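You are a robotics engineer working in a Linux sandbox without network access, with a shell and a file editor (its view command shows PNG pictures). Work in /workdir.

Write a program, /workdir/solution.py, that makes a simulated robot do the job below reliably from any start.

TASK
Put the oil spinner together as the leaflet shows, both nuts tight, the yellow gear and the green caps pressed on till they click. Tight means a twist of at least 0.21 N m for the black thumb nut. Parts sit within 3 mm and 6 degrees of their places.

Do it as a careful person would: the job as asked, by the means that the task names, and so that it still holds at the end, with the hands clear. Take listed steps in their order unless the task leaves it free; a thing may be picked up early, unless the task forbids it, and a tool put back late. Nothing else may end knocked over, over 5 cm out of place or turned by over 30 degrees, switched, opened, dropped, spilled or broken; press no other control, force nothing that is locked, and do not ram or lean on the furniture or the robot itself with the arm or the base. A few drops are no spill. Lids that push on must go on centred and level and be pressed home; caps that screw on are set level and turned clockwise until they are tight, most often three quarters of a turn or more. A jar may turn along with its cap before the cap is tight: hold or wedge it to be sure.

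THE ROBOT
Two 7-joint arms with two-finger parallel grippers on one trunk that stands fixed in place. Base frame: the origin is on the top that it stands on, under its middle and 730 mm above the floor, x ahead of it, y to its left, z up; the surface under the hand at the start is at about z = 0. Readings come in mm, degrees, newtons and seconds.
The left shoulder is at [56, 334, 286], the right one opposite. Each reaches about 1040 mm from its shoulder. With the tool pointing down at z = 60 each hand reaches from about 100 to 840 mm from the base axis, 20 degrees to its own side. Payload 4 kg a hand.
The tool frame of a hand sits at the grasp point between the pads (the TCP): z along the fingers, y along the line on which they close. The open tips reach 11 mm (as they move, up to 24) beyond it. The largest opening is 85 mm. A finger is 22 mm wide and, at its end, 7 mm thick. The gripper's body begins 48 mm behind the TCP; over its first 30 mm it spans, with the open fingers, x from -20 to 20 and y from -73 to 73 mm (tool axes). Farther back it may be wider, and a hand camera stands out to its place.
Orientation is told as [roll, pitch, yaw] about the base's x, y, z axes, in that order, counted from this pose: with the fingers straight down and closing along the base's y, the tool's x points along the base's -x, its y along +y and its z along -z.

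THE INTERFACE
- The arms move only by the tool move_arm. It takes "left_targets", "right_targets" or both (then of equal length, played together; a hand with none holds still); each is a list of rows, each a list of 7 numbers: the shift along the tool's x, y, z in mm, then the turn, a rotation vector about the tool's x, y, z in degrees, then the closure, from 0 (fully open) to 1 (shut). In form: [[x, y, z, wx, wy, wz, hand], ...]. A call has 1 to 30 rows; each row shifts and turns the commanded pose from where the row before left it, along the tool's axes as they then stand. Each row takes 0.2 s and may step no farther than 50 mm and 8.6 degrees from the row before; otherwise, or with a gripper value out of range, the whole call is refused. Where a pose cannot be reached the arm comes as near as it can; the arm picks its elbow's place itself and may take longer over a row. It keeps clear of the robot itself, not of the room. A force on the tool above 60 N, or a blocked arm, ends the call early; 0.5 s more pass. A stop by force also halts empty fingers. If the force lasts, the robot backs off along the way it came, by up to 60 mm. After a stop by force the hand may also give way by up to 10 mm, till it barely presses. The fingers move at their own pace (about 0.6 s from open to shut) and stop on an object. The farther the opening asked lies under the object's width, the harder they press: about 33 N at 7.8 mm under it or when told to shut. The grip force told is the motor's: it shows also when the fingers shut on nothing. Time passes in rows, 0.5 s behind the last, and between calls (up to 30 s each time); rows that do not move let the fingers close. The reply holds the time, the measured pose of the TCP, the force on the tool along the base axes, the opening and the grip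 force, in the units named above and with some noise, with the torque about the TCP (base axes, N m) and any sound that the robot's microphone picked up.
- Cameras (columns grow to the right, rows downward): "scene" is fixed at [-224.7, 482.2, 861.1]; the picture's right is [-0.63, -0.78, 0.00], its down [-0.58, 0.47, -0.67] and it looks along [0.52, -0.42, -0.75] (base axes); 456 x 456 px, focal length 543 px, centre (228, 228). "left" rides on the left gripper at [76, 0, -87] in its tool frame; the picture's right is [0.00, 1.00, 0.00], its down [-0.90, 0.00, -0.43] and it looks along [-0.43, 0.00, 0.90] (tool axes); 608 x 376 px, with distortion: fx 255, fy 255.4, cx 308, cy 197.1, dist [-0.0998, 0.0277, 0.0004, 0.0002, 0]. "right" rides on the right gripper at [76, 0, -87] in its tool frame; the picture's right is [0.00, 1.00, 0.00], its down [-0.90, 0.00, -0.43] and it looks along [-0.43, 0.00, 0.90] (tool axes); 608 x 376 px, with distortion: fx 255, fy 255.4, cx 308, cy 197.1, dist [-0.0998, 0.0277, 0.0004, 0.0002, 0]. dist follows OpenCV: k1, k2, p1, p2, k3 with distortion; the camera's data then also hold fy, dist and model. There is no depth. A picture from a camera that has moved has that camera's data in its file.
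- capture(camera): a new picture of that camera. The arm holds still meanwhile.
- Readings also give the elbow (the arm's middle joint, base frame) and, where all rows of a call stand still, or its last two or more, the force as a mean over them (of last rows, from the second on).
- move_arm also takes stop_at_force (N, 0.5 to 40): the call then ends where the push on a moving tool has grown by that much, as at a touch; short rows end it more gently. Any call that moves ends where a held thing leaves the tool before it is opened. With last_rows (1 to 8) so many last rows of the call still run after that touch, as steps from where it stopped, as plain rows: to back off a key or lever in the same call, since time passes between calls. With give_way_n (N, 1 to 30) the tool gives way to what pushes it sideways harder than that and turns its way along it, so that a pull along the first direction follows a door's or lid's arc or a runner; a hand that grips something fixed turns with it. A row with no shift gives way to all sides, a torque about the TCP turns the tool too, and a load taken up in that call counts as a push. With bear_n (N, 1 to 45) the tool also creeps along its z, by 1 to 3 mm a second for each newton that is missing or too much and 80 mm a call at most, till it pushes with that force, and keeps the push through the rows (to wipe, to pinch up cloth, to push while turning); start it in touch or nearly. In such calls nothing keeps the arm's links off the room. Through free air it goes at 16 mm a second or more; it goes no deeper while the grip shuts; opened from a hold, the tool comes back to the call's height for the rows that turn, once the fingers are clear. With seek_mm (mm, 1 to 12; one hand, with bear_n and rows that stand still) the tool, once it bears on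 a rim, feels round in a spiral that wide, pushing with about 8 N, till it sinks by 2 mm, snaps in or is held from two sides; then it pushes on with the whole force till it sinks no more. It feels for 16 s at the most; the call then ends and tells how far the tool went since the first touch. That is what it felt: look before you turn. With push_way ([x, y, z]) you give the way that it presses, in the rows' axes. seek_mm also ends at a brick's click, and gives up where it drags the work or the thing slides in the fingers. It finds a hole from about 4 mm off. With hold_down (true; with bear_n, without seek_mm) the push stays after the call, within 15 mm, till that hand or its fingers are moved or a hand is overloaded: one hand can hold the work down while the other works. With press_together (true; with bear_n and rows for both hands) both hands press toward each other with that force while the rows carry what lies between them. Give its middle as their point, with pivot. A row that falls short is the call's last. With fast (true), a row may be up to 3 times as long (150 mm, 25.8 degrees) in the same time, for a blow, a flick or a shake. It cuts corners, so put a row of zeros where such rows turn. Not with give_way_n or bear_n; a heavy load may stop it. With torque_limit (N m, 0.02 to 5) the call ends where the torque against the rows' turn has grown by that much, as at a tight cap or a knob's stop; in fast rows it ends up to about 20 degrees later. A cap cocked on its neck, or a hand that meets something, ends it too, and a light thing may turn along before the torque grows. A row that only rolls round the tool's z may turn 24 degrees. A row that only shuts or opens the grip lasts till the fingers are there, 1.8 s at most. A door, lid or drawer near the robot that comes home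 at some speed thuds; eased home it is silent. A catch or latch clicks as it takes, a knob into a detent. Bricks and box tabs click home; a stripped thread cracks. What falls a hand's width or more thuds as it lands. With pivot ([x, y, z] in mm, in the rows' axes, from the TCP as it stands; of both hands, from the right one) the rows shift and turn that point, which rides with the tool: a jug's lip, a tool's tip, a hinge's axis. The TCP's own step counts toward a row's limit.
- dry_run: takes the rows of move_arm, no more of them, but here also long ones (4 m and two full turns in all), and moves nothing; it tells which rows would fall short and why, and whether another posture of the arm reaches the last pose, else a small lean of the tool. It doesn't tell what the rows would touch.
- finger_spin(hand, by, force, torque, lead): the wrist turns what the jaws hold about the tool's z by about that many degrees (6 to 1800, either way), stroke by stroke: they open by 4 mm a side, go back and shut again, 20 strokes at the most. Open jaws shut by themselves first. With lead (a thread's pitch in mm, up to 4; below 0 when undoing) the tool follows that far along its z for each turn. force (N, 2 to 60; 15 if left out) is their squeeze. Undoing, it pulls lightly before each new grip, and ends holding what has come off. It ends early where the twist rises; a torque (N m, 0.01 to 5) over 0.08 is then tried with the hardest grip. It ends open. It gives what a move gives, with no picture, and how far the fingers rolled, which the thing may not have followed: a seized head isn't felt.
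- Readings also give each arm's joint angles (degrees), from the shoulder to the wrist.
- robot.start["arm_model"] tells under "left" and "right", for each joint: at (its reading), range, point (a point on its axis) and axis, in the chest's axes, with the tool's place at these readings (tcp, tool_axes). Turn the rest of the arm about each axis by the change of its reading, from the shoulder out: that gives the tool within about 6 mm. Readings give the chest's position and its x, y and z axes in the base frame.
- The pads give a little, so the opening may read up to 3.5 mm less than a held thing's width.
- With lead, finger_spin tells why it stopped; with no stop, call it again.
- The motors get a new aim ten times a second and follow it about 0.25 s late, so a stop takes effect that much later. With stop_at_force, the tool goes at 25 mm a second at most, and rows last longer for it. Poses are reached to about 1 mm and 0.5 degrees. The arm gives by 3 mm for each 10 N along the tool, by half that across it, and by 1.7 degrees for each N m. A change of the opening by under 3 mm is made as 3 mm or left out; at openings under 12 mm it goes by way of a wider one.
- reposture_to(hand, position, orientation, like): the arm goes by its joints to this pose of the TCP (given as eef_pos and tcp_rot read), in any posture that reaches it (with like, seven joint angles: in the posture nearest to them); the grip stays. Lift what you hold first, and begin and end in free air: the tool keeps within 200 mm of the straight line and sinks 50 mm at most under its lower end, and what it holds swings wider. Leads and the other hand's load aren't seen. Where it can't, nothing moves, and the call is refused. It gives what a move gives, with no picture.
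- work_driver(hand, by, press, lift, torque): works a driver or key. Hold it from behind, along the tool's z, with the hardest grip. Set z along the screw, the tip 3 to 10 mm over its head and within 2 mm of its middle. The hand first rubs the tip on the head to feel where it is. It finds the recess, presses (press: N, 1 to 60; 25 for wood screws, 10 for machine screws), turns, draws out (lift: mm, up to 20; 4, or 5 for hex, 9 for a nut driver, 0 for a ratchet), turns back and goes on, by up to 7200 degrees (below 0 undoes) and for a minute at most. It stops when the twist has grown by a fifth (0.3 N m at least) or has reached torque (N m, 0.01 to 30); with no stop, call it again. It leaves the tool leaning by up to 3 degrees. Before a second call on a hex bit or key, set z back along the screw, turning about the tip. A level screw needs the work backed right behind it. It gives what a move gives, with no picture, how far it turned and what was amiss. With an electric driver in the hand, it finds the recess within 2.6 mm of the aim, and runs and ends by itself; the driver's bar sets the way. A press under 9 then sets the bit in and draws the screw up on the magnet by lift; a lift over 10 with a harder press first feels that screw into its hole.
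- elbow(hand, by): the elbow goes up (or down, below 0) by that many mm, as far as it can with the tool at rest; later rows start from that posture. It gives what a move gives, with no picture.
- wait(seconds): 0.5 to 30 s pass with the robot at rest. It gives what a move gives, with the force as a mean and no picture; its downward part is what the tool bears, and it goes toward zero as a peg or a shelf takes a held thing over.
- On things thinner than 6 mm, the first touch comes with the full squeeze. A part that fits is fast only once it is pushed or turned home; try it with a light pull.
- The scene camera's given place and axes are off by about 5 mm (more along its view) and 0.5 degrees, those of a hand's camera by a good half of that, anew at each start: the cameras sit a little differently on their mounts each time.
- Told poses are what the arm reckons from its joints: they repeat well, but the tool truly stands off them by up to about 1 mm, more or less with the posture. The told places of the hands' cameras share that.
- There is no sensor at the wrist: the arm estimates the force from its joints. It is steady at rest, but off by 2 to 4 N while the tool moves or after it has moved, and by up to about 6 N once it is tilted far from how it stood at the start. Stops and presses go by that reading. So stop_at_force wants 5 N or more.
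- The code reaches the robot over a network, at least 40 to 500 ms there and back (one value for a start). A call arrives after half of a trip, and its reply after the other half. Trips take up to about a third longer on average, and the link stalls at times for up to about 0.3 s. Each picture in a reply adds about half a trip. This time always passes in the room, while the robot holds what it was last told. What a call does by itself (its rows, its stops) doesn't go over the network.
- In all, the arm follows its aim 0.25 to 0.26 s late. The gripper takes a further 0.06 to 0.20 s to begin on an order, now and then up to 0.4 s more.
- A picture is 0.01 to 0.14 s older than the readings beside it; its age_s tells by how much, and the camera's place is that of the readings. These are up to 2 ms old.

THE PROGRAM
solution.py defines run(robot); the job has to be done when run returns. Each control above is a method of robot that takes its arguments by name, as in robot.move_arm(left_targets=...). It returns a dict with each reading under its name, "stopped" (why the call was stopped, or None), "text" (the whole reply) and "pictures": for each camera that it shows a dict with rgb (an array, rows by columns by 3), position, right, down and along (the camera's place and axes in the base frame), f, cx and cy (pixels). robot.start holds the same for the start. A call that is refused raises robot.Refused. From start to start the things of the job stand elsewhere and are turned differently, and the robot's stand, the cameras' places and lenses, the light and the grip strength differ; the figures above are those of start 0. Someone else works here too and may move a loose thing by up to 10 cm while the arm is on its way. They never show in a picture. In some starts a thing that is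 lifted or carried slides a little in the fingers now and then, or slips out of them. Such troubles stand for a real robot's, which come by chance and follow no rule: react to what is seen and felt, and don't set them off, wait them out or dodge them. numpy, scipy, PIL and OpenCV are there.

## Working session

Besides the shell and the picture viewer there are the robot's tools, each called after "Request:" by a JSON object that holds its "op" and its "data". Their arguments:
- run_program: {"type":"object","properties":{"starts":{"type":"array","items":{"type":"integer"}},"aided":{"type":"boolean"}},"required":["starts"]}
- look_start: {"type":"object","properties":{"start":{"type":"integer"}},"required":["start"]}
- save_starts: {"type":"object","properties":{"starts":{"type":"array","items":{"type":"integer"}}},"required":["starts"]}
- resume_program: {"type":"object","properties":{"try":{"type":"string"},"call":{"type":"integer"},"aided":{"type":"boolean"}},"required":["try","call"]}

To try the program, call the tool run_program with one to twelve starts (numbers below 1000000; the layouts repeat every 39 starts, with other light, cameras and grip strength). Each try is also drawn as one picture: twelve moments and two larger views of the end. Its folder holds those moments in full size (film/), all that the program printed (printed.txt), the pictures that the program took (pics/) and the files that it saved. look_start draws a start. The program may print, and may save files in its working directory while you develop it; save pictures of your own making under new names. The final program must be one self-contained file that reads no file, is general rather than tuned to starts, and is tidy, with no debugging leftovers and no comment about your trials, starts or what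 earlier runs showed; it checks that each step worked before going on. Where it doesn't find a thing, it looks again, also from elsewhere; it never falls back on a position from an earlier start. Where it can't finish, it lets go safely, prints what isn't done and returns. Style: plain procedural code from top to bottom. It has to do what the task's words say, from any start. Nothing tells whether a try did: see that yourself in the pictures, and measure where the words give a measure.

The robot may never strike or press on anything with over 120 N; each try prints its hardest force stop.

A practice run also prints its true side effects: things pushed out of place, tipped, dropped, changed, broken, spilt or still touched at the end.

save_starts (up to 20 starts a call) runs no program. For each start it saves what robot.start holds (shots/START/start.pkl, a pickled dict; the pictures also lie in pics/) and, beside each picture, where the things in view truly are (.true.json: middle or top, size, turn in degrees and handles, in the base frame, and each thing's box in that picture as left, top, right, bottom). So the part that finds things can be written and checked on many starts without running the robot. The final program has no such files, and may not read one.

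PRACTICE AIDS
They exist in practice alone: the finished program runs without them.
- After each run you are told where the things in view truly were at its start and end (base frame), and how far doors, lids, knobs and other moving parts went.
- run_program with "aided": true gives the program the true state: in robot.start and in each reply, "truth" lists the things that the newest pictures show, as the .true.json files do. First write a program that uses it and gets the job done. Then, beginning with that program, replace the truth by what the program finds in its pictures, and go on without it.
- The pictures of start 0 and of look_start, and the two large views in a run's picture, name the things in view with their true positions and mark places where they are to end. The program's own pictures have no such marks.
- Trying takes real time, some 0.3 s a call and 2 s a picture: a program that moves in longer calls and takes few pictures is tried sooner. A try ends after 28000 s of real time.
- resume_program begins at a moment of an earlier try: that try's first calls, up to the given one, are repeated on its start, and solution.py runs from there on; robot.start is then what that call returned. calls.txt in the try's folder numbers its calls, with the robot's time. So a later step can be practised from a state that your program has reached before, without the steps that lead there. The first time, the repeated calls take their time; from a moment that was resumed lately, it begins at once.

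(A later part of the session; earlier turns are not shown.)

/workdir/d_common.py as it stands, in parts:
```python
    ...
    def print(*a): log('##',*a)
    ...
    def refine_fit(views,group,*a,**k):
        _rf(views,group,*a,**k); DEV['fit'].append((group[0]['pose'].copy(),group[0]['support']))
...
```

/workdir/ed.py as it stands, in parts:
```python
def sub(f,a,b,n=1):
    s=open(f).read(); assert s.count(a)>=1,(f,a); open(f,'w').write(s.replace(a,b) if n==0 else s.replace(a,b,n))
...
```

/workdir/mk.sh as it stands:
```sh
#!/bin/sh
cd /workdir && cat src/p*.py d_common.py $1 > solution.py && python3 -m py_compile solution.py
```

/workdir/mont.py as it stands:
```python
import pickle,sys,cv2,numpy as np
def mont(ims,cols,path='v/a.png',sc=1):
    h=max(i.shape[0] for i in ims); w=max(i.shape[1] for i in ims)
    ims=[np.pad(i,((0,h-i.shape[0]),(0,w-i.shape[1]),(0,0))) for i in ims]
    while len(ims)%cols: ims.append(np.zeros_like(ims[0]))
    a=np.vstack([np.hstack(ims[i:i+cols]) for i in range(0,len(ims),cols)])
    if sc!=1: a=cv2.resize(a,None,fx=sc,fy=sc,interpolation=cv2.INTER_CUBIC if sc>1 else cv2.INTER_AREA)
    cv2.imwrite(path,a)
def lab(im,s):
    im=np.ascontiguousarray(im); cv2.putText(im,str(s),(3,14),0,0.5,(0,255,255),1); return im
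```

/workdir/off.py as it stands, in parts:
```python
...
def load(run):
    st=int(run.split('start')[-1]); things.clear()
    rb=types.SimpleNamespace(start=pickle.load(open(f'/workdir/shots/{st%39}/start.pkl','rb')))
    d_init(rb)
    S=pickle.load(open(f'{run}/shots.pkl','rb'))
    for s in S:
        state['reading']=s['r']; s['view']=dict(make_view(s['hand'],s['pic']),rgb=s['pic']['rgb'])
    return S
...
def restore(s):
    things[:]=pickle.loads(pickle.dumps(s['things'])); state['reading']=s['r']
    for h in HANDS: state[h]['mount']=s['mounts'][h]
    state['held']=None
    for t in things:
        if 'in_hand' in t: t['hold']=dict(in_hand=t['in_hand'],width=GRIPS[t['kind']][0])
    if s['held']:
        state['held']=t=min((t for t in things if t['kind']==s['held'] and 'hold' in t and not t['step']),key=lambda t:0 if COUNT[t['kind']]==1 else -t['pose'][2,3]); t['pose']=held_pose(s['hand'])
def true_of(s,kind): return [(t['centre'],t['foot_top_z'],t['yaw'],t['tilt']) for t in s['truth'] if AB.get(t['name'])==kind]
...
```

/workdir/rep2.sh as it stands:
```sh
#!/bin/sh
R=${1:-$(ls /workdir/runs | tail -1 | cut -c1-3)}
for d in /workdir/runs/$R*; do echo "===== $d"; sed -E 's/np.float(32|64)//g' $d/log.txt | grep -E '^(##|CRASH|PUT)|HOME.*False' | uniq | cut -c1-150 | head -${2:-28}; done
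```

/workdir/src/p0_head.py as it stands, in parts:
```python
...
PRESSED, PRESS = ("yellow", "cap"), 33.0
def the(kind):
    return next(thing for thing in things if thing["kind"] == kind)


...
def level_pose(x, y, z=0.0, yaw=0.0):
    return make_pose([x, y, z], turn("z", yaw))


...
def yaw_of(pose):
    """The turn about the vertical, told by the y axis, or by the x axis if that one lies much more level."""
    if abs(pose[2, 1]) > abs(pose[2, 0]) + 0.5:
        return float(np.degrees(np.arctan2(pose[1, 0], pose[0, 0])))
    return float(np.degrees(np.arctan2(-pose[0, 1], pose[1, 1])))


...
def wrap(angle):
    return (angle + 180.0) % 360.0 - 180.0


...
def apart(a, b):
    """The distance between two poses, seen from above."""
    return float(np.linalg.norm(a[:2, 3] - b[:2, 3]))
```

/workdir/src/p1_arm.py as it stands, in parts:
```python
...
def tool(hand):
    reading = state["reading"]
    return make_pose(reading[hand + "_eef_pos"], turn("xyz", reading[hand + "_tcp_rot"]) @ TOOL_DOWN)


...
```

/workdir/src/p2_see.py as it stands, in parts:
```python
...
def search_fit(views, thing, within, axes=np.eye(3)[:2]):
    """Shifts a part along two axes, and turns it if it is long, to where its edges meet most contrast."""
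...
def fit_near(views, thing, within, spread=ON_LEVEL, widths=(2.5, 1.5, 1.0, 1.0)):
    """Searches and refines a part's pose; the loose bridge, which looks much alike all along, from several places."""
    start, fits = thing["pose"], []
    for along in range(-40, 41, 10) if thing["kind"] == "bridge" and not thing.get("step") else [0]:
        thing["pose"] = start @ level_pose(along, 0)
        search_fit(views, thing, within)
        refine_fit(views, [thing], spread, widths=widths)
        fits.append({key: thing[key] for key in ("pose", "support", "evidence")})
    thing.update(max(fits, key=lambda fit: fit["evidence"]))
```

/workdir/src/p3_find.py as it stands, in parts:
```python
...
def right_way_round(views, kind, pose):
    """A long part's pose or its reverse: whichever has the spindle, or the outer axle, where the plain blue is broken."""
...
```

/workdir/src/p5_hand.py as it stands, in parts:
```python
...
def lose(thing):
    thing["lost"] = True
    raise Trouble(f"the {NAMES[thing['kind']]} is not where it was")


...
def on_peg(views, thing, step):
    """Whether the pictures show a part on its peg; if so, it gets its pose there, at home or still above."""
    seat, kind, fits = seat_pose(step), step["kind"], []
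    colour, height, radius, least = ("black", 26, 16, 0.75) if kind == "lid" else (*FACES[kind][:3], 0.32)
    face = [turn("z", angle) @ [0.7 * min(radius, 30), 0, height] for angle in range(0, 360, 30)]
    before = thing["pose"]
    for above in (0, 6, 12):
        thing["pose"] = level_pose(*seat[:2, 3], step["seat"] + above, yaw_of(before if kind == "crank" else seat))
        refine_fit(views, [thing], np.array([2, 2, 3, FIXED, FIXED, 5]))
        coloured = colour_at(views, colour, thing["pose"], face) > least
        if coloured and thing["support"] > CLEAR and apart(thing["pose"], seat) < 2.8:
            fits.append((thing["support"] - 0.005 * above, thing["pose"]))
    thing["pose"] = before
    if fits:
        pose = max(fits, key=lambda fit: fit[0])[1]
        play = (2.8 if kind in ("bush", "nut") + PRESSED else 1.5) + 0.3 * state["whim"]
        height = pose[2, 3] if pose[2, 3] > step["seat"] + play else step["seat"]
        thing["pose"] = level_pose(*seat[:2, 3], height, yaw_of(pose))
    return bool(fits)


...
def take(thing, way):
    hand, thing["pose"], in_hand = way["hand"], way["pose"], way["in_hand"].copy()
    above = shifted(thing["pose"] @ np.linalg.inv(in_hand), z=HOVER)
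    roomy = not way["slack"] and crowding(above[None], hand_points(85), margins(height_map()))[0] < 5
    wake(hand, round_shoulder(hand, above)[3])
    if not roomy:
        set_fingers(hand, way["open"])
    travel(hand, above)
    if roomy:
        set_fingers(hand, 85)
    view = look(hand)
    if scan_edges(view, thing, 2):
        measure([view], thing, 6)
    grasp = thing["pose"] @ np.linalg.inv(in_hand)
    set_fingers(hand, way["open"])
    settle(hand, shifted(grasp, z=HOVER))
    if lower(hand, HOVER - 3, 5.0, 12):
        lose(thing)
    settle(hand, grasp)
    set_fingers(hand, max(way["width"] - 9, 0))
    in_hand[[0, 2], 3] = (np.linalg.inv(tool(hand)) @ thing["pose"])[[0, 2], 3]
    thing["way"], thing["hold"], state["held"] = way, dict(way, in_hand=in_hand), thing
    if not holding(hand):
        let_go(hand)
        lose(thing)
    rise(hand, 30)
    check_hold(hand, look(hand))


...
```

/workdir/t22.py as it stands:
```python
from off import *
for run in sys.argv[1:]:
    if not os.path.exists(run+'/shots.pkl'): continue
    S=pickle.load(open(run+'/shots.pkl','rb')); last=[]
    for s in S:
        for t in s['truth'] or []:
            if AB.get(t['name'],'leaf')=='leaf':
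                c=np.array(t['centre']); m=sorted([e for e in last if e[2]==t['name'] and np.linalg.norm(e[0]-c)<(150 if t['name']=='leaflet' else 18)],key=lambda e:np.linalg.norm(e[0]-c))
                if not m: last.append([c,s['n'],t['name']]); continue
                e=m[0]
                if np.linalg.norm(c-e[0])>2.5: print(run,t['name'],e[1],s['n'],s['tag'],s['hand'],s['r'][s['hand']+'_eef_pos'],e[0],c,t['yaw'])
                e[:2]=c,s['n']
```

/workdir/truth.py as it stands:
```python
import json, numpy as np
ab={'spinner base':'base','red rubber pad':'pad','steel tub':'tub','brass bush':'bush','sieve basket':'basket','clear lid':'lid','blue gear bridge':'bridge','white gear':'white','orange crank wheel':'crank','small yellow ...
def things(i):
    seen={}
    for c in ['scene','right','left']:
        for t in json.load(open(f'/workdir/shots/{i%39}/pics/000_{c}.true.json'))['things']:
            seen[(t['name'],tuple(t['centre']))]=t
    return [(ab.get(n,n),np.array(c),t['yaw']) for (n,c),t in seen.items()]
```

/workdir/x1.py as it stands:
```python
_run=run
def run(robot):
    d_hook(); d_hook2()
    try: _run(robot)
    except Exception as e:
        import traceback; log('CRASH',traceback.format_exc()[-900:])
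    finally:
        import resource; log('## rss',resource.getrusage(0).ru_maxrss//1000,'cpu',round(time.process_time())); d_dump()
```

```bash
cd /workdir; cat ed.py; cat > t27.py <<'E'
from off import *
import time
# bridge 'take' views: shift the belief along the length, and see what measure makes of it
def fit(views,thing,rng):
    start,fits=thing['pose'],[]
    for along in rng:
        thing['pose']=start@level_pose(along,0); search_fit(views,thing,6); refine_fit(views,[thing]); fits.append({k:thing[k] for k in('pose','support','evidence')})
    return max(fits,key=lambda f:f['evidence'])
for run in sys.argv[1:]:
    S=load(run)
    for s in S:
        if s['tag']!='take' or s['held']: continue
        restore(s); b=the('bridge'); t=true_of(s,'bridge')
        if b['step'] or not t or apart(b['pose'],tool(s['hand']))>70 or abs(tool(s['hand'])[2,3]-75)>20: continue
        T=level_pose(*t[0][0][:2],0,t[0][2]); out=[]
        for off in (0,-90,-55,55,90):
            for rng in (range(-40,41,10),range(-110,111,10)):
                b['pose']=T@level_pose(off,2); f=fit([s['view']],b,rng)
                flip=abs(wrap(yaw_of(right_way_round([s['view']],'bridge',f['pose']))-yaw_of(T)))>90
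                out.append('%4d%s %.2f'%((np.linalg.inv(T)@f['pose'])[0,3],'F' if flip else ' ',f['support']))
            out.append('|')
        print(run[-8:],s['n'],' '.join(out))
E
python3 t27.py runs/044* runs/043*
```

```text
def sub(f,a,b,n=1):
    s=open(f).read(); assert s.count(a)>=1,(f,a); open(f,'w').write(s.replace(a,b) if n==0 else s.replace(a,b,n))
def cut(f,a,b,new):
    s=open(f).read(); i=s.index(a); j=s.index(b,i) if b else len(s); open(f,'w').write(s[:i]+new+s[j:])
p0,p1,p2,p3,p4,p5,p6=['/workdir/src/'+x for x in('p0_head.py','p1_arm.py','p2_see.py','p3_find.py','p4_plan.py','p5_hand.py','p6_run.py')]
start312 360    0  0.79    0  0.79 |  -92  0.36    0  0.79 |   -8  0.43    0  0.79 |    9  0.43    0  0.79 |   92F 0.40    0  0.79 |
start312 399    0  0.77    0  0.77 |  -50  0.50    0  0.77 |   -9  0.56    0  0.77 |   91  0.59    0  0.77 |   91  0.59    0  0.77 |
start313 318    0  0.77    0  0.77 |  -71  0.49    0  0.77 |   -9  0.52    0  0.77 |   20F 0.51    0  0.77 |   91  0.53    0  0.77 |
start314 110   -1  0.77   -1  0.77 | -122  0.53   -1  0.77 |  -10  0.51   -1  0.77 |   90  0.52   -1  0.77 |   90  0.52   -1  0.77 |
start314 411    0  0.77    0  0.77 |  -45  0.49    0  0.77 |   -9  0.55    0  0.77 |   91  0.60    0  0.77 |   91  0.60    0  0.77 |
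start315 99   -1  0.77   -1  0.77 |  -73  0.52   -1  0.77 |  -73  0.52   -1  0.77 |   15F 0.52   -1  0.77 |   90  0.54   -1  0.77 |
start315 465    0  0.77    0  0.77 |  -68  0.62    0  0.77 |  -68  0.62    0  0.77 |   92F 0.52    0  0.77 |   92F 0.52    0  0.77 |
start315 489    1  0.80    1  0.80 |  -61  0.55    1  0.80 |  -64  0.59    1  0.80 |   85  0.49    1  0.80 |   85  0.49    1  0.80 |
start315 547    0  0.82    0  0.82 |  -52  0.54    0  0.82 |   -9  0.59    0  0.82 |   91  0.62    0  0.82 |   91  0.62    0  0.82 |
start316 286    0  0.78    0  0.78 |  -50  0.39    0  0.78 |  -10  0.40    0  0.78 |    9  0.44    0  0.78 |   91F 0.40    0  0.78 |
start316 321    0  0.78    0  0.78 |  -46  0.50    0  0.78 |   -9  0.60    0  0.78 |   91  0.62    0  0.78 |   91  0.62    0  0.78 |
start316 376    0  0.78    0  0.78 |  -51  0.53    0  0.78 |   -9  0.62    0  0.78 |   91  0.61    0  0.78 |   91  0.61    0  0.78 |
start317 119    0  0.74    0  0.74 |  -92  0.43    0  0.74 |  -92  0.43    0  0.74 |   91F 0.47    0  0.74 |   91F 0.47    0  0.74 |
start317 368    0  0.77    0  0.77 | -120  0.54    0  0.77 |  -49  0.48    0  0.77 |    9  0.45    0  0.77 |   91  0.42    0  0.77 |
start317 400    0  0.78    0  0.78 |  -49  0.55    0  0.78 |  -49  0.55    0  0.77 |   12  0.44    0  0.77 |   91  0.41    0  0.78 |
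start317 466   -8  0.40   83  0.41 |  -75  0.34 -158  0.40 |   -8  0.38 -158  0.40 |   83  0.41  166  0.44 |   83  0.41  166  0.45 |
start317 512    0  0.74    0  0.74 |  -73  0.49    0  0.74 |  -73  0.49    0  0.74 |   91  0.51    0  0.74 |   91  0.51    0  0.74 |
start219 137    0  0.77    0  0.77 |  -53  0.48    0  0.77 |   -9  0.52    0  0.77 |   91  0.58    0  0.77 |   91  0.58    0  0.77 |
start219 358    0  0.78    0  0.78 |  -71  0.48    0  0.78 |  -74  0.49    0  0.78 |   22F 0.54    0  0.78 |   92  0.52    0  0.78 |
start307 323    0  0.71    0  0.71 |  -82  0.45    0  0.71 |  -90  0.43    0  0.71 |   90F 0.42    0  0.71 |   90F 0.43    0  0.71 |
start307 373    0  0.79    0  0.79 | -134  0.53    0  0.79 |   -9  0.52    0  0.79 |   22F 0.52    0  0.79 |   91  0.51    0  0.79 |
start307 422    0  0.78    0  0.78 |  -71  0.48    0  0.78 |   -9  0.52    0  0.78 |   22F 0.53    0  0.78 |   91  0.51    0  0.78 |
start308 377    0  0.81    0  0.81 |  -70  0.51    0  0.81 |   -9  0.54    0  0.81 |   21F 0.53    0  0.81 |   91  0.54    0  0.81 |
start309 104    0  0.81    0  0.81 | -121  0.55    0  0.81 |  -73  0.51    0  0.81 |   15F 0.55    0  0.81 |   91  0.54    0  0.81 |
start309 455   -1  0.81   -1  0.81 | -124  0.59   -1  0.81 |  -10  0.58   -1  0.81 |   90  0.61   -1  0.81 |   90  0.61   -1  0.81 |
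start310 91    0  0.76    0  0.76 |  -92  0.44    0  0.76 |   -9  0.45    0  0.76 |   91  0.55    0  0.76 |   91  0.55    0  0.76 |
start310 467    0  0.71    0  0.71 | -118  0.57    0  0.71 |   -8  0.52    0  0.71 |   92  0.57    0  0.71 |   92  0.57    0  0.71 |
start310 545    0  0.77    0  0.77 |  -51  0.49    0  0.77 |   -8  0.59    0  0.77 |   92  0.61    0  0.77 |   92  0.61    0  0.77 |
start311 319    0  0.81    0  0.81 |  -51  0.53    0  0.81 |   -9  0.59    0  0.81 |   91  0.64    0  0.81 |   91  0.64    0  0.81 |
```

```bash
cd /workdir; python3 - <<'E'
from ed import *
sub(p2,'''    start, fits = thing["pose"], []
    for along in range(-40, 41, 10) if thing["kind"] == "bridge" and not thing.get("step") else [0]:
''','''    start, fits, slide = thing["pose"], [], 40 if "trial" in thing else 110
    for along in range(-slide, slide + 1, 10) if thing["kind"] == "bridge" and not thing.get("step") else [0]:
''')
sub(p5,'''    grasp = thing["pose"] @ np.linalg.inv(in_hand)
    set_fingers''','''    grasp = thing["pose"] @ np.linalg.inv(in_hand)
    if apart(grasp, above) > 18 or abs(wrap(yaw_of(grasp) - yaw_of(above))) > 20:
        lose(thing)
    set_fingers''')
sub(p5,'''play = (2.8 if kind in ("bush", "nut") + PRESSED else 1.5) + 0.3''','''play = (1.5 if kind in ("lid", "bridge") else 2.8) + 0.3''')
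E
grep -n "def right_way_round" -B2 -A3 src/p3*.py | head -20; sed -n 1,95p src/p3_find.py
```

```text
167-
168-
169:def right_way_round(views, kind, pose):
170-    """A long part's pose or its reverse: whichever has the spindle, or the outer axle, where the plain blue is broken."""
171-    x, z = (SPINDLE_X, 40) if kind == "base" else (CRANK_X, 16)
172-    poses = [pose, pose @ level_pose(0, 0, 0, 180)]


# ---------------------------------------------------------------- finding parts in pictures

# Colours as logarithms relative to the table's: lightness, red over green, green over blue; then their spreads.
COLOURS = dict(
    table=((-0.03, 0.0, 0.0), (0.33, 0.06, 0.085)), blue=((0.3, -0.62, -0.38), (0.6, 0.22, 0.14)),
    red=((0.1, 0.48, -0.04), (0.4, 0.18, 0.15)), orange=((0.35, 0.24, 0.44), (0.4, 0.17, 0.32)),
    yellow=((0.3, -0.09, 0.6), (0.5, 0.15, 0.42)), green=((0.15, -0.66, 0.3), (0.5, 0.26, 0.24)),
    black=((-0.45, -0.21, -0.17), (0.55, 0.08, 0.11)), white=((0.8, -0.22, -0.16), (0.42, 0.09, 0.11)),
    steel=((0.4, -0.22, -0.19), (0.9, 0.09, 0.13)))

# How a part looks from above: its colour, the height of that face, its half length and half width or its radii.
FACES = dict(base=("blue", 14, 138, 54), bridge=("blue", 12, 137, 16), lid=("white", 9, 72, 18),
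             basket=("steel", 46, 55, 0), tub=("steel", 74, 70, 0), pad=("red", 10, 28, 11),
             crank=("orange", 12, 32, 0), white=("white", 12, 18, 4), bush=("yellow", 9, 11, 4),
             yellow=("yellow", 14, 11, 0), nut=("black", 14, 14, 0), cap=("green", 12, 8, 0))
LONG = ("base", "bridge")
RIMMED = ("tub", "basket", "lid")
LARGE = LONG + RIMMED


def tints(logs):
    return logs @ np.array([[1 / 3, 1, 0], [1 / 3, -1, 1], [1 / 3, 0, -1]], np.float32)


def table_colour(view):
    """The commonest colour, as logarithms, where a picture shows known table or the table before the shoulders."""
    points = map_points(0, 5)
    known = state["table"][2::5, 2::5].copy()
    for hand in HANDS:
        known |= np.linalg.norm(points - ready_pose(hand, 0)[:3, 3] * [0.7, 1, 0], axis=-1) < 190
    points = points[known & in_picture(view, project(view, points))]
    points = points[~hidden_by_robot(view, points)]
    if len(points) < 50:
        return np.log([115.0, 95.0, 80.0])
    logs = np.log(sample(view["image"], project(view, points)[None])[0] + 8)
    colour = np.median(logs[tints(logs)[:, 1] >= np.percentile(tints(logs)[:, 1], 40)], 0)
    for _ in range(4):
        weight = np.exp(-0.5 * ((tints(logs - colour) / [0.35, 0.07, 0.07]) ** 2).sum(1))
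        colour = weight @ logs / weight.sum()
    return colour


def relative_tints(view):
    """A picture's tints relative to the table's nearby. Shade darkens the table, and cools both of its ratios alike."""
    whole = tints(np.log(view["image"] + 8))
    small = cv2.resize(whole, None, fx=0.25, fy=0.25, interpolation=cv2.INTER_AREA)
    field = tints(table_colour(view)).astype(np.float32)
    light, redness, warmth = np.moveaxis(small - field, -1, 0)
    table = ((light + 0.3) / 1.0) ** 4 + ((redness - 0.65 * warmth) / 0.06) ** 2 + ((warmth - 0.02) / 0.2) ** 4 < 1
    table = cv2.erode(table.astype(np.float32), np.ones((3, 3)))[..., None]
    for blur, inertia in ((10, 0.002), (3, 0.05)):
        field = (cv2.GaussianBlur(small * table, (0, 0), blur) + inertia * field) / (
            cv2.GaussianBlur(table, (0, 0), blur)[..., None] + inertia)
    return whole - cv2.resize(field, whole.shape[1::-1])


def likeness(view, colour):
    """For each pixel, from 0 to 1, how well it matches a colour; in glaring light a colour may fade toward white."""
    if "tints" not in view:
        view["tints"] = relative_tints(view)
    if colour not in view:
        middle, spread = np.array(COLOURS[colour], np.float32)
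        glare = np.clip((view["image"].max(-1, keepdims=True) - 215) / 25, 0, 1)
        to_white = (COLOURS["white"][0] - middle) * [0, 1, 1] * (colour != "table")
        miss = np.min([(((view["tints"] - middle - fade * to_white) / spread / (1 - fade * [0, 0.6, 0.6])) ** 2).sum(-1)
                       for fade in (0 * glare, 0.3 * glare, 0.6 * glare)], 0)
        view[colour] = (1 / (1 + miss ** 3 / 12)).astype(np.float32)
        if colour != "table":
            view[colour] *= 1 - likeness(view, "table")
    return view[colour]


def likeness_in_any_light(view, colour):
    """The same in deep shade or full glare: a strong colour's hue matches it, however dark or bright it is."""
    white, brightest = np.array(COLOURS["white"][0][1:]), view["image"].max(-1)
    match = np.maximum(likeness(view, colour), brightest < 30 if colour == "black" else brightest > 248)
    if colour in ("black", "white"):
        return match
    ratio = (view["tints"][..., 1:] - white) @ [1, 1j] / ((COLOURS[colour][0][1:] - white) @ [1, 1j])
    return np.maximum(match, (ratio.real > 0.55) & (abs(np.angle(ratio, deg=True)) < 28))


def map_points(z, step=1):
    """The middles of the map's cells, or of blocks of them, at a height."""
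    x, y = (low + CELL * (np.arange(size // step) * step + (step - 1) / 2) for low, size in zip(MAP_LOW, MAP_SIZE))
    return np.stack(np.broadcast_arrays(x[:, None], y, z), -1)


def from_above(view, colour, z):
    """A picture's likeness to a colour, laid on the map at a height, and how well each cell is seen."""
    points, eye = map_points(z, 5), eye_pose(view)[:3, 3]
    pixels = project(view, points)
    slant = np.linalg.norm(points[..., :2] - eye[:2], axis=-1) / (eye[2] - z)
```

```bash
cd /workdir; ./mk.sh x1.py
```

```text
(no output)
```

Request:
{"op": "run_program", "data": {"starts": [315,318,319,320,321,322], "aided": true}}

```text
start 315: the program ran to its end; ended at 1605 s after 810 calls; force stops 0; side effects: none; picture: runs/045_start315/film.png
truly, at the start (base frame, mm): spinner base middle [309.0, 195.0, 77.0], turned -89.0 degrees; red rubber pad middle [167.0, -165.0, 5.0], turned -90.0 degrees; steel tub middle [233.0, 522.0, 37.0], turned -87.0 degrees; brass bush middle [109.0, 16.0, 5.0], turned 54.0 degrees; sieve basket middle [418.0, 503.0, 50.0], turned -124.0 degrees; clear lid middle [499.0, -101.0, 13.0], turned 168.0 degrees; blue gear bridge middle [420.0, 212.0, 19.0], turned -90.0 degrees; white gear middle [203.0, -13.0, 6.0], turned 74.0 degrees; orange crank wheel middle [314.0, -31.0, 23.0], turned -178.0 degrees; small yellow gear middle [451.0, 40.0, 12.0], turned -44.0 degrees; black thumb nut middle [193.0, 401.0, 8.0], turned 116.0 degrees; black thumb nut middle [486.0, 363.0, 8.0], turned 24.0 degrees; green axle cap middle [175.0, 216.0, 9.0], turned 175.0 degrees; green axle cap middle [161.0, 131.0, 9.0], turned -15.0 degrees; leaflet middle [634.0, 210.0, 133.0], turned -90.0 degrees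; pink fried cracker middle [346.0, -280.0, 38.0], turned -90.0 degrees
truly, at the end (base frame, mm): spinner base middle [309.0, 195.0, 77.0], turned -89.0 degrees; steel tub middle [309.0, 223.0, 61.0], turned 168.0 degrees; sieve basket middle [309.0, 224.0, 100.0], turned -167.0 degrees; clear lid middle [309.0, 224.0, 105.0], turned -176.0 degrees; blue gear bridge middle [309.0, 194.0, 141.0], turned -88.0 degrees; white gear middle [309.0, 193.0, 140.0], turned 76.0 degrees; orange crank wheel middle [310.0, 144.0, 157.0], turned -89.0 degrees; small yellow gear middle [309.0, 224.0, 147.0], turned 31.0 degrees; black thumb nut middle [311.0, 74.0, 142.0], turned -1.0 degrees; black thumb nut middle [307.0, 316.0, 142.0], turned -170.0 degrees; green axle cap middle [311.0, 143.0, 156.0], turned -127.0 degrees; green axle cap middle [309.0, 193.0, 156.0], turned -13.0 degrees

start 318: the program ran to its end; ended at 1804 s after 915 calls; force stops 0; side effects: none; picture: runs/045_start318/film.png
truly, at the start (base frame, mm): spinner base middle [216.0, -23.0, 77.0], turned 176.0 degrees; red rubber pad middle [130.0, -149.0, 5.0], turned 76.0 degrees; steel tub middle [252.0, 310.0, 37.0], turned -14.0 degrees; brass bush middle [224.0, -125.0, 5.0], turned -68.0 degrees; sieve basket middle [490.0, 206.0, 50.0], turned 92.0 degrees; clear lid middle [418.0, -339.0, 13.0], turned -81.0 degrees; blue gear bridge middle [418.0, -28.0, 19.0], turned -88.0 degrees; white gear middle [160.0, -437.0, 6.0], turned 115.0 degrees; orange crank wheel middle [235.0, -350.0, 23.0], turned -122.0 degrees; small yellow gear middle [303.0, -195.0, 12.0], turned 2.0 degrees; black thumb nut middle [217.0, 127.0, 8.0], turned 119.0 degrees; black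 thumb nut middle [483.0, 19.0, 8.0], turned 11.0 degrees; green axle cap middle [402.0, 213.0, 9.0], turned -124.0 degrees; green axle cap middle [353.0, -160.0, 9.0], turned -71.0 degrees; leaflet middle [634.0, -90.0, 133.0], turned -90.0 degrees; long cream divider middle [470.0, -580.0, 27.0], turned -90.0 degrees
truly, at the end (base frame, mm): spinner base middle [216.0, -23.0, 77.0], turned 176.0 degrees; steel tub middle [245.0, -26.0, 61.0], turned -50.0 degrees; sieve basket middle [245.0, -25.0, 100.0], turned 10.0 degrees; clear lid middle [245.0, -24.0, 105.0], turned -21.0 degrees; blue gear bridge middle [216.0, -22.0, 141.0], turned 176.0 degrees; white gear middle [215.0, -22.0, 140.0], turned -160.0 degrees; orange crank wheel middle [165.0, -19.0, 157.0], turned 176.0 degrees; small yellow gear middle [245.0, -25.0, 147.0], turned -8.0 degrees; black thumb nut middle [95.0, -14.0, 142.0], turned 175.0 degrees; black thumb nut middle [337.0, -32.0, 142.0], turned -143.0 degrees; green axle cap middle [215.0, -22.0, 156.0], turned -170.0 degrees; green axle cap middle [165.0, -18.0, 156.0], turned -23.0 degrees

start 319: the program ran to its end; ended at 1651 s after 836 calls; force stops 0; side effects: none; picture: runs/045_start319/film.png
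truly, at the start (base frame, mm): spinner base middle [189.0, 177.0, 77.0], turned -169.0 degrees; red rubber pad middle [127.0, 40.0, 5.0], turned 18.0 degrees; steel tub middle [197.0, 382.0, 37.0], turned 86.0 degrees; brass bush middle [123.0, -85.0, 5.0], turned 23.0 degrees; sieve basket middle [409.0, 475.0, 50.0], turned -86.0 degrees; clear lid middle [384.0, -105.0, 13.0], turned -177.0 degrees; blue gear bridge middle [430.0, 241.0, 19.0], turned -93.0 degrees; white gear middle [362.0, 34.0, 6.0], turned -139.0 degrees; orange crank wheel middle [250.0, -144.0, 23.0], turned 167.0 degrees; small yellow gear middle [367.0, 310.0, 12.0], turned 7.0 degrees; black thumb nut middle [260.0, 612.0, 8.0], turned -80.0 degrees; black thumb nut middle [489.0, 354.0, 8.0], turned 150.0 degrees; green axle cap middle [488.0, 156.0, 9.0], turned -30.0 degrees; green axle cap middle [481.0, 255.0, 9.0], turned -143.0 degrees; leaflet middle [630.0, 209.0, 133.0], turned -90.0 degrees; pink fried cracker middle [346.0, -280.0, 38.0], turned -90.0 degrees
truly, at the end (base frame, mm): spinner base middle [189.0, 177.0, 77.0], turned -169.0 degrees; steel tub middle [218.0, 182.0, 61.0], turned 96.0 degrees; sieve basket middle [217.0, 182.0, 100.0], turned -151.0 degrees; clear lid middle [218.0, 182.0, 105.0], turned -165.0 degrees; blue gear bridge middle [190.0, 177.0, 141.0], turned -169.0 degrees; white gear middle [188.0, 177.0, 140.0], turned 75.0 degrees; orange crank wheel middle [140.0, 168.0, 157.0], turned -169.0 degrees; small yellow gear middle [218.0, 182.0, 147.0], turned -42.0 degrees; black thumb nut middle [308.0, 200.0, 142.0], turned -161.0 degrees; black thumb nut middle [70.0, 153.0, 142.0], turned 9.0 degrees; green axle cap middle [140.0,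 168.0, 156.0], turned -178.0 degrees; green axle cap middle [189.0, 177.0, 156.0], turned 61.0 degrees

start 320: the program ran to its end; ended at 1375 s after 624 calls; force stops 0; side effects: none; picture: runs/045_start320/film.png
truly, at the start (base frame, mm): spinner base middle [263.0, 102.0, 77.0], turned 65.0 degrees; red rubber pad middle [68.0, -136.0, 5.0], turned 23.0 degrees; steel tub middle [279.0, 419.0, 37.0], turned -171.0 degrees; brass bush middle [483.0, -31.0, 5.0], turned 150.0 degrees; sieve basket middle [476.0, 429.0, 50.0], turned -133.0 degrees; clear lid middle [529.0, -206.0, 13.0], turned 2.0 degrees; blue gear bridge middle [405.0, 111.0, 19.0], turned -90.0 degrees; white gear middle [457.0, 124.0, 6.0], turned -21.0 degrees; orange crank wheel middle [340.0, -189.0, 23.0], turned 50.0 degrees; small yellow gear middle [256.0, -223.0, 12.0], turned 125.0 degrees; black thumb nut middle [342.0, 292.0, 8.0], turned 96.0 degrees; black thumb nut middle [456.0, 287.0, 8.0], turned 64.0 degrees; green axle cap middle [479.0, 177.0, 9.0], turned 143.0 degrees; green axle cap middle [455.0, -92.0, 9.0], turned -112.0 degrees; leaflet middle [634.0, 110.0, 133.0], turned -90.0 degrees; short brown divider middle [432.0, -380.0, 27.0], turned -90.0 degrees
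truly, at the end (base frame, mm): spinner base middle [263.0, 102.0, 77.0], turned 65.0 degrees; steel tub middle [250.0, 76.0, 61.0], turned 54.0 degrees; sieve basket middle [251.0, 76.0, 100.0], turned 152.0 degrees; clear lid middle [251.0, 76.0, 105.0], turned 49.0 degrees; blue gear bridge middle [264.0, 103.0, 141.0], turned 65.0 degrees; white gear middle [264.0, 104.0, 140.0], turned 13.0 degrees; orange crank wheel middle [285.0, 149.0, 157.0], turned 64.0 degrees; small yellow gear middle [251.0, 76.0, 147.0], turned 97.0 degrees; black thumb nut middle [315.0, 212.0, 142.0], turned 14.0 degrees; black thumb nut middle [211.0, -7.0, 142.0], turned 102.0 degrees; green axle cap middle [265.0, 104.0, 156.0], turned -156.0 degrees; green axle cap middle [286.0, 149.0, 156.0], turned 177.0 degrees

start 321: the program ran to its end; ended at 1396 s after 657 calls; force stops 0; side effects: none; picture: runs/045_start321/film.png
truly, at the start (base frame, mm): spinner base middle [284.0, 586.0, 77.0], turned -84.0 degrees; red rubber pad middle [135.0, 644.0, 5.0], turned -26.0 degrees; steel tub middle [114.0, 895.0, 37.0], turned 10.0 degrees; brass bush middle [234.0, 332.0, 5.0], turned -180.0 degrees; sieve basket middle [339.0, 971.0, 50.0], turned 62.0 degrees; clear lid middle [408.0, 332.0, 13.0], turned -96.0 degrees; blue gear bridge middle [397.0, 590.0, 19.0], turned -94.0 degrees; white gear middle [498.0, 555.0, 6.0], turned -99.0 degrees; orange crank wheel middle [80.0, 442.0, 23.0], turned 178.0 degrees; small yellow gear middle [200.0, 291.0, 12.0], turned -169.0 degrees; black thumb nut middle [468.0, 653.0, 8.0], turned 59.0 degrees; black thumb nut middle [284.0, 826.0, 8.0], turned -13.0 degrees; green axle cap middle [218.0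, 773.0, 9.0], turned 108.0 degrees; green axle cap middle [478.0, 472.0, 9.0], turned -179.0 degrees; leaflet middle [633.0, 610.0, 133.0], turned -90.0 degrees; pink fried cracker middle [346.0, 120.0, 38.0], turned -90.0 degrees
truly, at the end (base frame, mm): spinner base middle [284.0, 586.0, 77.0], turned -84.0 degrees; steel tub middle [282.0, 615.0, 61.0], turned -29.0 degrees; sieve basket middle [281.0, 615.0, 100.0], turned 52.0 degrees; clear lid middle [281.0, 616.0, 105.0], turned -45.0 degrees; blue gear bridge middle [284.0, 587.0, 141.0], turned -84.0 degrees; white gear middle [284.0, 586.0, 140.0], turned 176.0 degrees; orange crank wheel middle [288.0, 536.0, 157.0], turned -85.0 degrees; small yellow gear middle [281.0, 615.0, 147.0], turned -106.0 degrees; black thumb nut middle [272.0, 707.0, 142.0], turned -54.0 degrees; black thumb nut middle [296.0, 466.0, 142.0], turned -61.0 degrees; green axle cap middle [284.0, 586.0, 156.0], turned 105.0 degrees; green axle cap middle [289.0, 536.0, 156.0], turned 116.0 degrees

start 322: the program ran to its end; ended at 1667 s after 708 calls; force stops 0; side effects: none; picture: runs/045_start322/film.png
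truly, at the start (base frame, mm): spinner base middle [278.0, 140.0, 77.0], turned -92.0 degrees; red rubber pad middle [166.0, -63.0, 5.0], turned -71.0 degrees; steel tub middle [262.0, 404.0, 37.0], turned -83.0 degrees; brass bush middle [226.0, -194.0, 5.0], turned -108.0 degrees; sieve basket middle [532.0, 439.0, 50.0], turned -107.0 degrees; clear lid middle [479.0, -169.0, 13.0], turned 91.0 degrees; blue gear bridge middle [389.0, 168.0, 19.0], turned -88.0 degrees; white gear middle [475.0, 0.0, 6.0], turned 98.0 degrees; orange crank wheel middle [141.0, 99.0, 23.0], turned 138.0 degrees; small yellow gear middle [337.0, -40.0, 12.0], turned -111.0 degrees; black thumb nut middle [427.0, 441.0, 8.0], turned -91.0 degrees; black thumb nut middle [117.0, 191.0, 8.0], turned -140.0 degrees; green axle cap middle [482.0, 125.0, 9.0], turned -1.0 degrees; green axle cap middle [464.0, 291.0, 9.0], turned 31.0 degrees; leaflet middle [614.0, 138.0, 133.0], turned -91.0 degrees; long cream divider middle [508.0, -380.0, 27.0], turned -90.0 degrees
truly, at the end (base frame, mm): spinner base middle [278.0, 140.0, 77.0], turned -92.0 degrees; steel tub middle [278.0, 168.0, 61.0], turned -159.0 degrees; sieve basket middle [278.0, 169.0, 100.0], turned -155.0 degrees; clear lid middle [279.0, 169.0, 105.0], turned 15.0 degrees; blue gear bridge middle [278.0, 140.0, 141.0], turned -92.0 degrees; white gear middle [277.0, 139.0, 140.0], turned 6.0 degrees; orange crank wheel middle [276.0, 89.0, 157.0], turned -92.0 degrees; small yellow gear middle [278.0, 169.0, 147.0], turned -121.0 degrees; black thumb nut middle [281.0, 261.0, 142.0], turned -159.0 degrees; black thumb nut middle [274.0, 19.0, 142.0], turned -156.0 degrees; green axle cap middle [278.0, 139.0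, 156.0], turned -86.0 degrees; green axle cap middle [276.0, 89.0, 156.0], turned 124.0 degrees
```

```bash
cd /workdir; ./rep2.sh "" 26 | grep -v "^PUT.*lean 0" | cut -c1-135; python3 t22.py runs/045*; grep -l leant runs/045*/log.txt
```

```text
===== /workdir/runs/045_start315
## brass bush: the left hand did not arrive (stopped in row 3 (left hand): the held thing left the tool; the commanded pose is now the 
## LIES bush 3 lean 0 sup 0.75 ev 66 col 0.92 [100.0, 25.0, -0.0] [([99.0, 25.0], 0.0, 127.0, 0)]
## brass bush: the left hand did not arrive (stopped in row 3 (left hand): the held thing left the tool; the commanded pose is now the 
## LIES bush 3 lean 0 sup 0.77 ev 70 col 1.00 [92.0, 29.0, -0.0] [([92.0, 29.0], 0.0, -150.0, 0)]
## sieve basket: the left hand did not arrive (stopped in row 7 (left hand): the held thing left the tool; the commanded pose is now th
## LIES basket 3 lean 0 sup 0.67 ev 136 col -1.00 [415.0, 420.0, 0.0] [([415.0, 419.0], 0.0, -140.0, 0)]
## The oil spinner is together.
## rss 519 cpu 70
===== /workdir/runs/045_start318
## brass bush: the left hand did not arrive (stopped in row 24 (left hand): the arm was blocked (hand on something outside); the comman
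## LIES bush 3 lean 0 sup 0.83 ev 84 col 1.00 [204.0, -181.0, -0.0] [([204.0, -181.0], 0.0, -52.0, 0)]
## sieve basket: the left hand did not arrive (stopped in row 5 (left hand): the held thing left the tool; the commanded pose is now th
## LIES basket 3 lean 0 sup 0.68 ev 140 col -1.00 [456.0, 204.0, 0.0] [([458.0, 204.0], 0.0, 89.0, 0)]
## yellow gear: the yellow gear is not home
## green cap: the green cap is not where it was
## LIES cap 3 lean 0 sup 0.68 ev 26 col 1.00 [394.0, 212.0, -0.0] [([394.0, 213.0], 0.0, -125.0, 0)]
## green cap: the left hand did not arrive (stopped in row 8 (left hand): the held thing left the tool; the commanded pose is now the m
## LIES cap 3 lean 90 sup 0.58 ev 23 col 1.00 [320.0, 184.0, 8.0] [([326.0, 177.0], -2.0, -138.0, 90)]
## LIES cap 3 lean 0 sup 0.65 ev 23 col 1.00 [324.0, 252.0, 0.0] [([325.0, 253.0], 0.0, -30.0, 0)]
## The oil spinner is together.
## rss 440 cpu 72
===== /workdir/runs/045_start319
## thumb nut: the right hand did not arrive (stopped in row 5 (right hand): the held thing left the tool; the commanded pose is now the
## LIES nut 3 lean 0 sup 0.67 ev 54 col 0.97 [88.0, -115.0, -0.0] [([88.0, -114.0], 0.0, -23.0, 0)]
## white gear: the right hand did not arrive (stopped in row 15 (right hand): the held thing left the tool; the commanded pose is now t
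## LIES white 3 lean 0 sup 0.69 ev 66 col 0.97 [222.0, 55.0, -0.0] [([222.0, 56.0], 0.0, 169.0, 0)]
## The oil spinner is together.
## rss 525 cpu 60
===== /workdir/runs/045_start320
## The oil spinner is together.
## rss 486 cpu 46
===== /workdir/runs/045_start321
## The oil spinner is together.
## rss 576 cpu 57
===== /workdir/runs/045_start322
## lid: the lid is not where it was
## LIES lid 3 lean 0 sup 0.80 ev 191 col 0.98 [415.0, -142.0, 0.0] [([416.0, -142.0], 0.0, 92.0, 0)]
## The oil spinner is together.
## rss 561 cpu 55
runs/045_start315 leaflet 491 494 bring_over left [310.9, 194.4, 187.4] [635. 210. 133.] [633. 206. 133.] -90.0
```

```bash
cd /workdir; sed -E 's/np.float(32|64)//g' runs/045_start318/log.txt | grep -B12 -A14 "brass bush: " | cut -c1-300; echo ....;  sed -E 's/np.float(32|64)//g' runs/045_start318/log.txt | grep -B9 -A9 "not home" | cut -c1-220; echo ....; sed -E 's/np.float(32|64)//g' runs/045_start315/log.txt | grep -A10 "== STEP bridge" | cut -c1-200
```

```text
193 t352 lower/slide_on r [290.6, -77.0, 101.7] F [-0.3, 1.5, -0.6] op 4.4 22.5 z=23.7 ['stopped in row 8 (right hand): FORCE']
194 t353 set_fingers/let_go r [290.7, -77.0, 101.7] F [0.4, 0.4, 0.8] op 16.0 0.2 z=23.7 
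   INSPECT right [([215.6, -22.6], 175.61, (0.68))]
   HOME tub True 24.0 [((0.8), [0.7, -0.6, 0.7]), ((0.79), [0.7, -0.6, 0.8]), ((0.59), [0.5, -0.5, 3.7])] col 0.90 [([245.0, -26.0], 24.0, -48.0, 0)]
== STEP bush
   INSPECT left [([215.5, -23.0], 175.77, (0.7))]
TAKE bush left cost 4.3 tilt 0 w 22 open 36.0
224 t400 lower/take l [224.3, -124.3, 29.2] F [0.0, 1.2, -1.0] op 36.0 0.1  
229 t405 set_fingers/take l [224.1, -124.2, 26.4] F [0.9, -0.4, -0.6] op 20.4 19.8  
     true-believed bush [ 0.9 -0.6 -0.1] tilt 0
     seen-believed [((0.82), [0.3, -0.7, -0.6]), ((0.8), [-0.6, -0.6, 0.7]), ((0.48), [0.6, -0.3, 8.7])] used [0. 0. 0.] col -1.00
232 t412 follow/travel l [267.1, -79.5, 125.9] F [1.3, 0.3, -0.4] op 20.4 19.8 z=100.0 ['stops so far: 1', 'stopped in row 24 (left hand): the arm was blocked (hand on something outside); the commanded pose is now the measured one']
## brass bush: the left hand did not arrive (stopped in row 24 (left hand): the arm was blocked (hand on something outside); the commanded pose is now the measured one)
PUT [204.0, -180.0, 0.0] lean 0
233 t417 follow/travel l [202.9, -179.8, 51.3] F [1.0, 1.3, -0.4] op 20.4 19.6 z=24.9 ['stops so far: 1']
235 t422 lower/set_down l [203.4, -180.2, 28.1] F [1.2, 0.6, 0.0] op 20.4 20.0 z=1.7 ['stops so far: 1', 'stopped in row 15 (left hand): FORCE']
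236 t423 set_fingers/let_go l [203.4, -180.2, 28.0] F [1.3, 0.2, -0.6] op 33.6 0.1 z=1.6 ['stops so far: 1']
237 t424 follow/rise l [203.4, -180.5, 53.0] F [0.5, 0.2, -1.2] op 33.6 0.1  ['stops so far: 1']
238 t429 follow/travel l [372.1, 280.8, 319.2] F [0.7, -0.5, -0.7] op 33.6 0.0  ['stops so far: 1']
239 t433 reposture/park l [525.9, 330.1, 968.5] F [-0.9, -2.8, -2.2] op 33.6 0.0  ['stops so far: 1']
240 t446 reposture/wake r [370.2, -280.8, 320.1] F [0.0, 0.6, 1.0] op 84.8 0.0  ['stops so far: 1']
241 t449 follow/travel r [179.7, -174.2, 280.2] F [1.8, -0.4, 1.5] op 84.8 0.1  ['stops so far: 1']
242 t449 set_fingers/views_from r [180.1, -174.1, 280.2] F [1.6, -0.3, 1.3] op 84.8 0.1  ['stops so far: 1']
244 t452 follow/travel r [218.3, -158.6, 279.6] F [1.4, 0.0, 0.7] op 84.8 0.2  ['stops so far: 1']
245 t455 follow/travel r [231.3, -174.3, 280.9] F [-0.1, 1.7, 1.5] op 84.8 0.1  ['stops so far: 1']
246 t457 follow/travel r [216.5, -200.0, 279.3] F [1.0, 0.3, 0.0] op 84.8 0.1  ['stops so far: 1']
248 t459 set_fingers/views_from r [216.7, -199.6, 279.3] F [0.8, 0.2, -0.2] op 84.8 0.1  ['stops so far: 1']
....
578 t1276 follow/rise r [245.8, -23.2, 184.1] F [2.2, -1.3, 0.9] op 34.4 0.0  ['stops so far: 1']
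579 t1279 follow/travel r [242.6, -49.5, 214.9] F [0.2, 0.0, 0.6] op 34.4 0.0  ['stops so far: 1']
580 t1281 set_fingers/views_from r [242.7, -49.4, 214.9] F [0.3, 0.1, 0.7] op 84.8 0.0  ['stops so far: 1']
582 t1284 follow/travel r [246.0, -24.7, 215.0] F [0.7, -1.2, 3.0] op 84.8 0.0  ['stops so far: 1']
583 t1286 follow/travel r [246.5, -1.2, 214.6] F [1.1, -0.2, 2.7] op 84.8 0.0  ['stops so far: 1']
584 t1287 follow/travel r [246.1, -0.4, 215.1] F [2.4, -0.9, 0.6] op 84.8 0.1  ['stops so far: 1']
585 t1288 set_fingers/views_from r [246.3, -0.4, 215.0] F [2.3, -1.2, 1.0] op 84.8 0.0  ['stops so far: 1']
   INSPECT right [([215.3, -22.5], 175.64, (0.68)), ([215.6, -21.5], 175.6, (0.65))]
   HOME yellow True 135.0 [((0.55), [-0.4, -0.9, 2.6]), ((0.55), [-0.4, -0.9, 2.8]), ((0.4), [0.1, 1.4, 8.2])] col 0.70 [([244.0, -25.0], 136.0, -8.0, 0)]
## yellow gear: the yellow gear is not home
== STEP yellow
587 t1290 set_fingers/make_fast r [246.2, -0.5, 215.0] F [2.4, -1.0, 0.6] op 0.0 13.1  ['stops so far: 1']
588 t1293 follow/travel r [244.7, -23.2, 213.6] F [0.8, 0.3, 1.6] op 0.0 13.3  ['stops so far: 1']
589 t1294 follow/travel r [244.4, -22.9, 212.2] F [1.3, -0.1, 1.3] op 0.0 13.3  ['stops so far: 1']
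590 t1294 follow/settle r [244.5, -23.5, 212.7] F [1.4, -0.5, 0.9] op 0.0 12.8  ['stops so far: 1']
591 t1295 follow/settle r [244.5, -23.8, 212.5] F [1.3, -0.2, 0.4] op 0.0 13.5  ['stops so far: 1']
592 t1296 follow/settle r [244.5, -23.7, 212.6] F [1.0, -0.3, 0.9] op 0.0 13.8  ['stops so far: 1']
593 t1297 follow/settle r [244.5, -23.8, 213.7] F [1.4, 0.0, 0.8] op 0.0 13.3  ['stops so far: 1']
594 t1303 lower/make_fast r [244.6, -23.7, 183.4] F [1.3, 0.0, 1.6] op 0.0 13.5  ['stops so far: 1']
....
== STEP bridge
TAKE bridge left cost 0.4 tilt 0 w 32 open 46.0
484 t767 lower/take l [565.1, 540.9, 28.3] F [1.2, 1.9, 1.6] op 46.4 0.2  
489 t771 set_fingers/take l [565.2, 540.9, 25.4] F [1.1, 0.8, 1.7] op 31.9 28.4  
     true-believed bridge [1.4 0.5 0.5] tilt 0
     seen-believed [((0.73), [0.3, 0.1, 0.2]), ((0.62), [1.6, -0.1, 3.4]), ((0.61), [1.2, -0.1, 3.8])] used [0. 0. 0.] col -1.00
     true-believed bridge [ 0.6  0.9 -0. ] tilt 0
     seen-believed [((0.69), [0.2, 0.2, -0.3]), ((0.67), [2.1, 0.2, 2.5]), ((0.65), [1.7, 0.2, 3.0])] used [0. 0. 0.] col -1.00
499 t792 lower/slide_on l [309.8, 194.8, 147.8] F [1.2, 1.2, -0.4] op 31.9 27.9 z=122.4 ['stopped in row 30 (left hand): FORCE']
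500 t793 set_fingers/let_go l [309.9, 194.9, 147.8] F [1.2, 0.9, 1.5] op 44.3 0.1 z=122.4 
   INSPECT left [([309.5, 195.3], -88.79, (0.65))]
```

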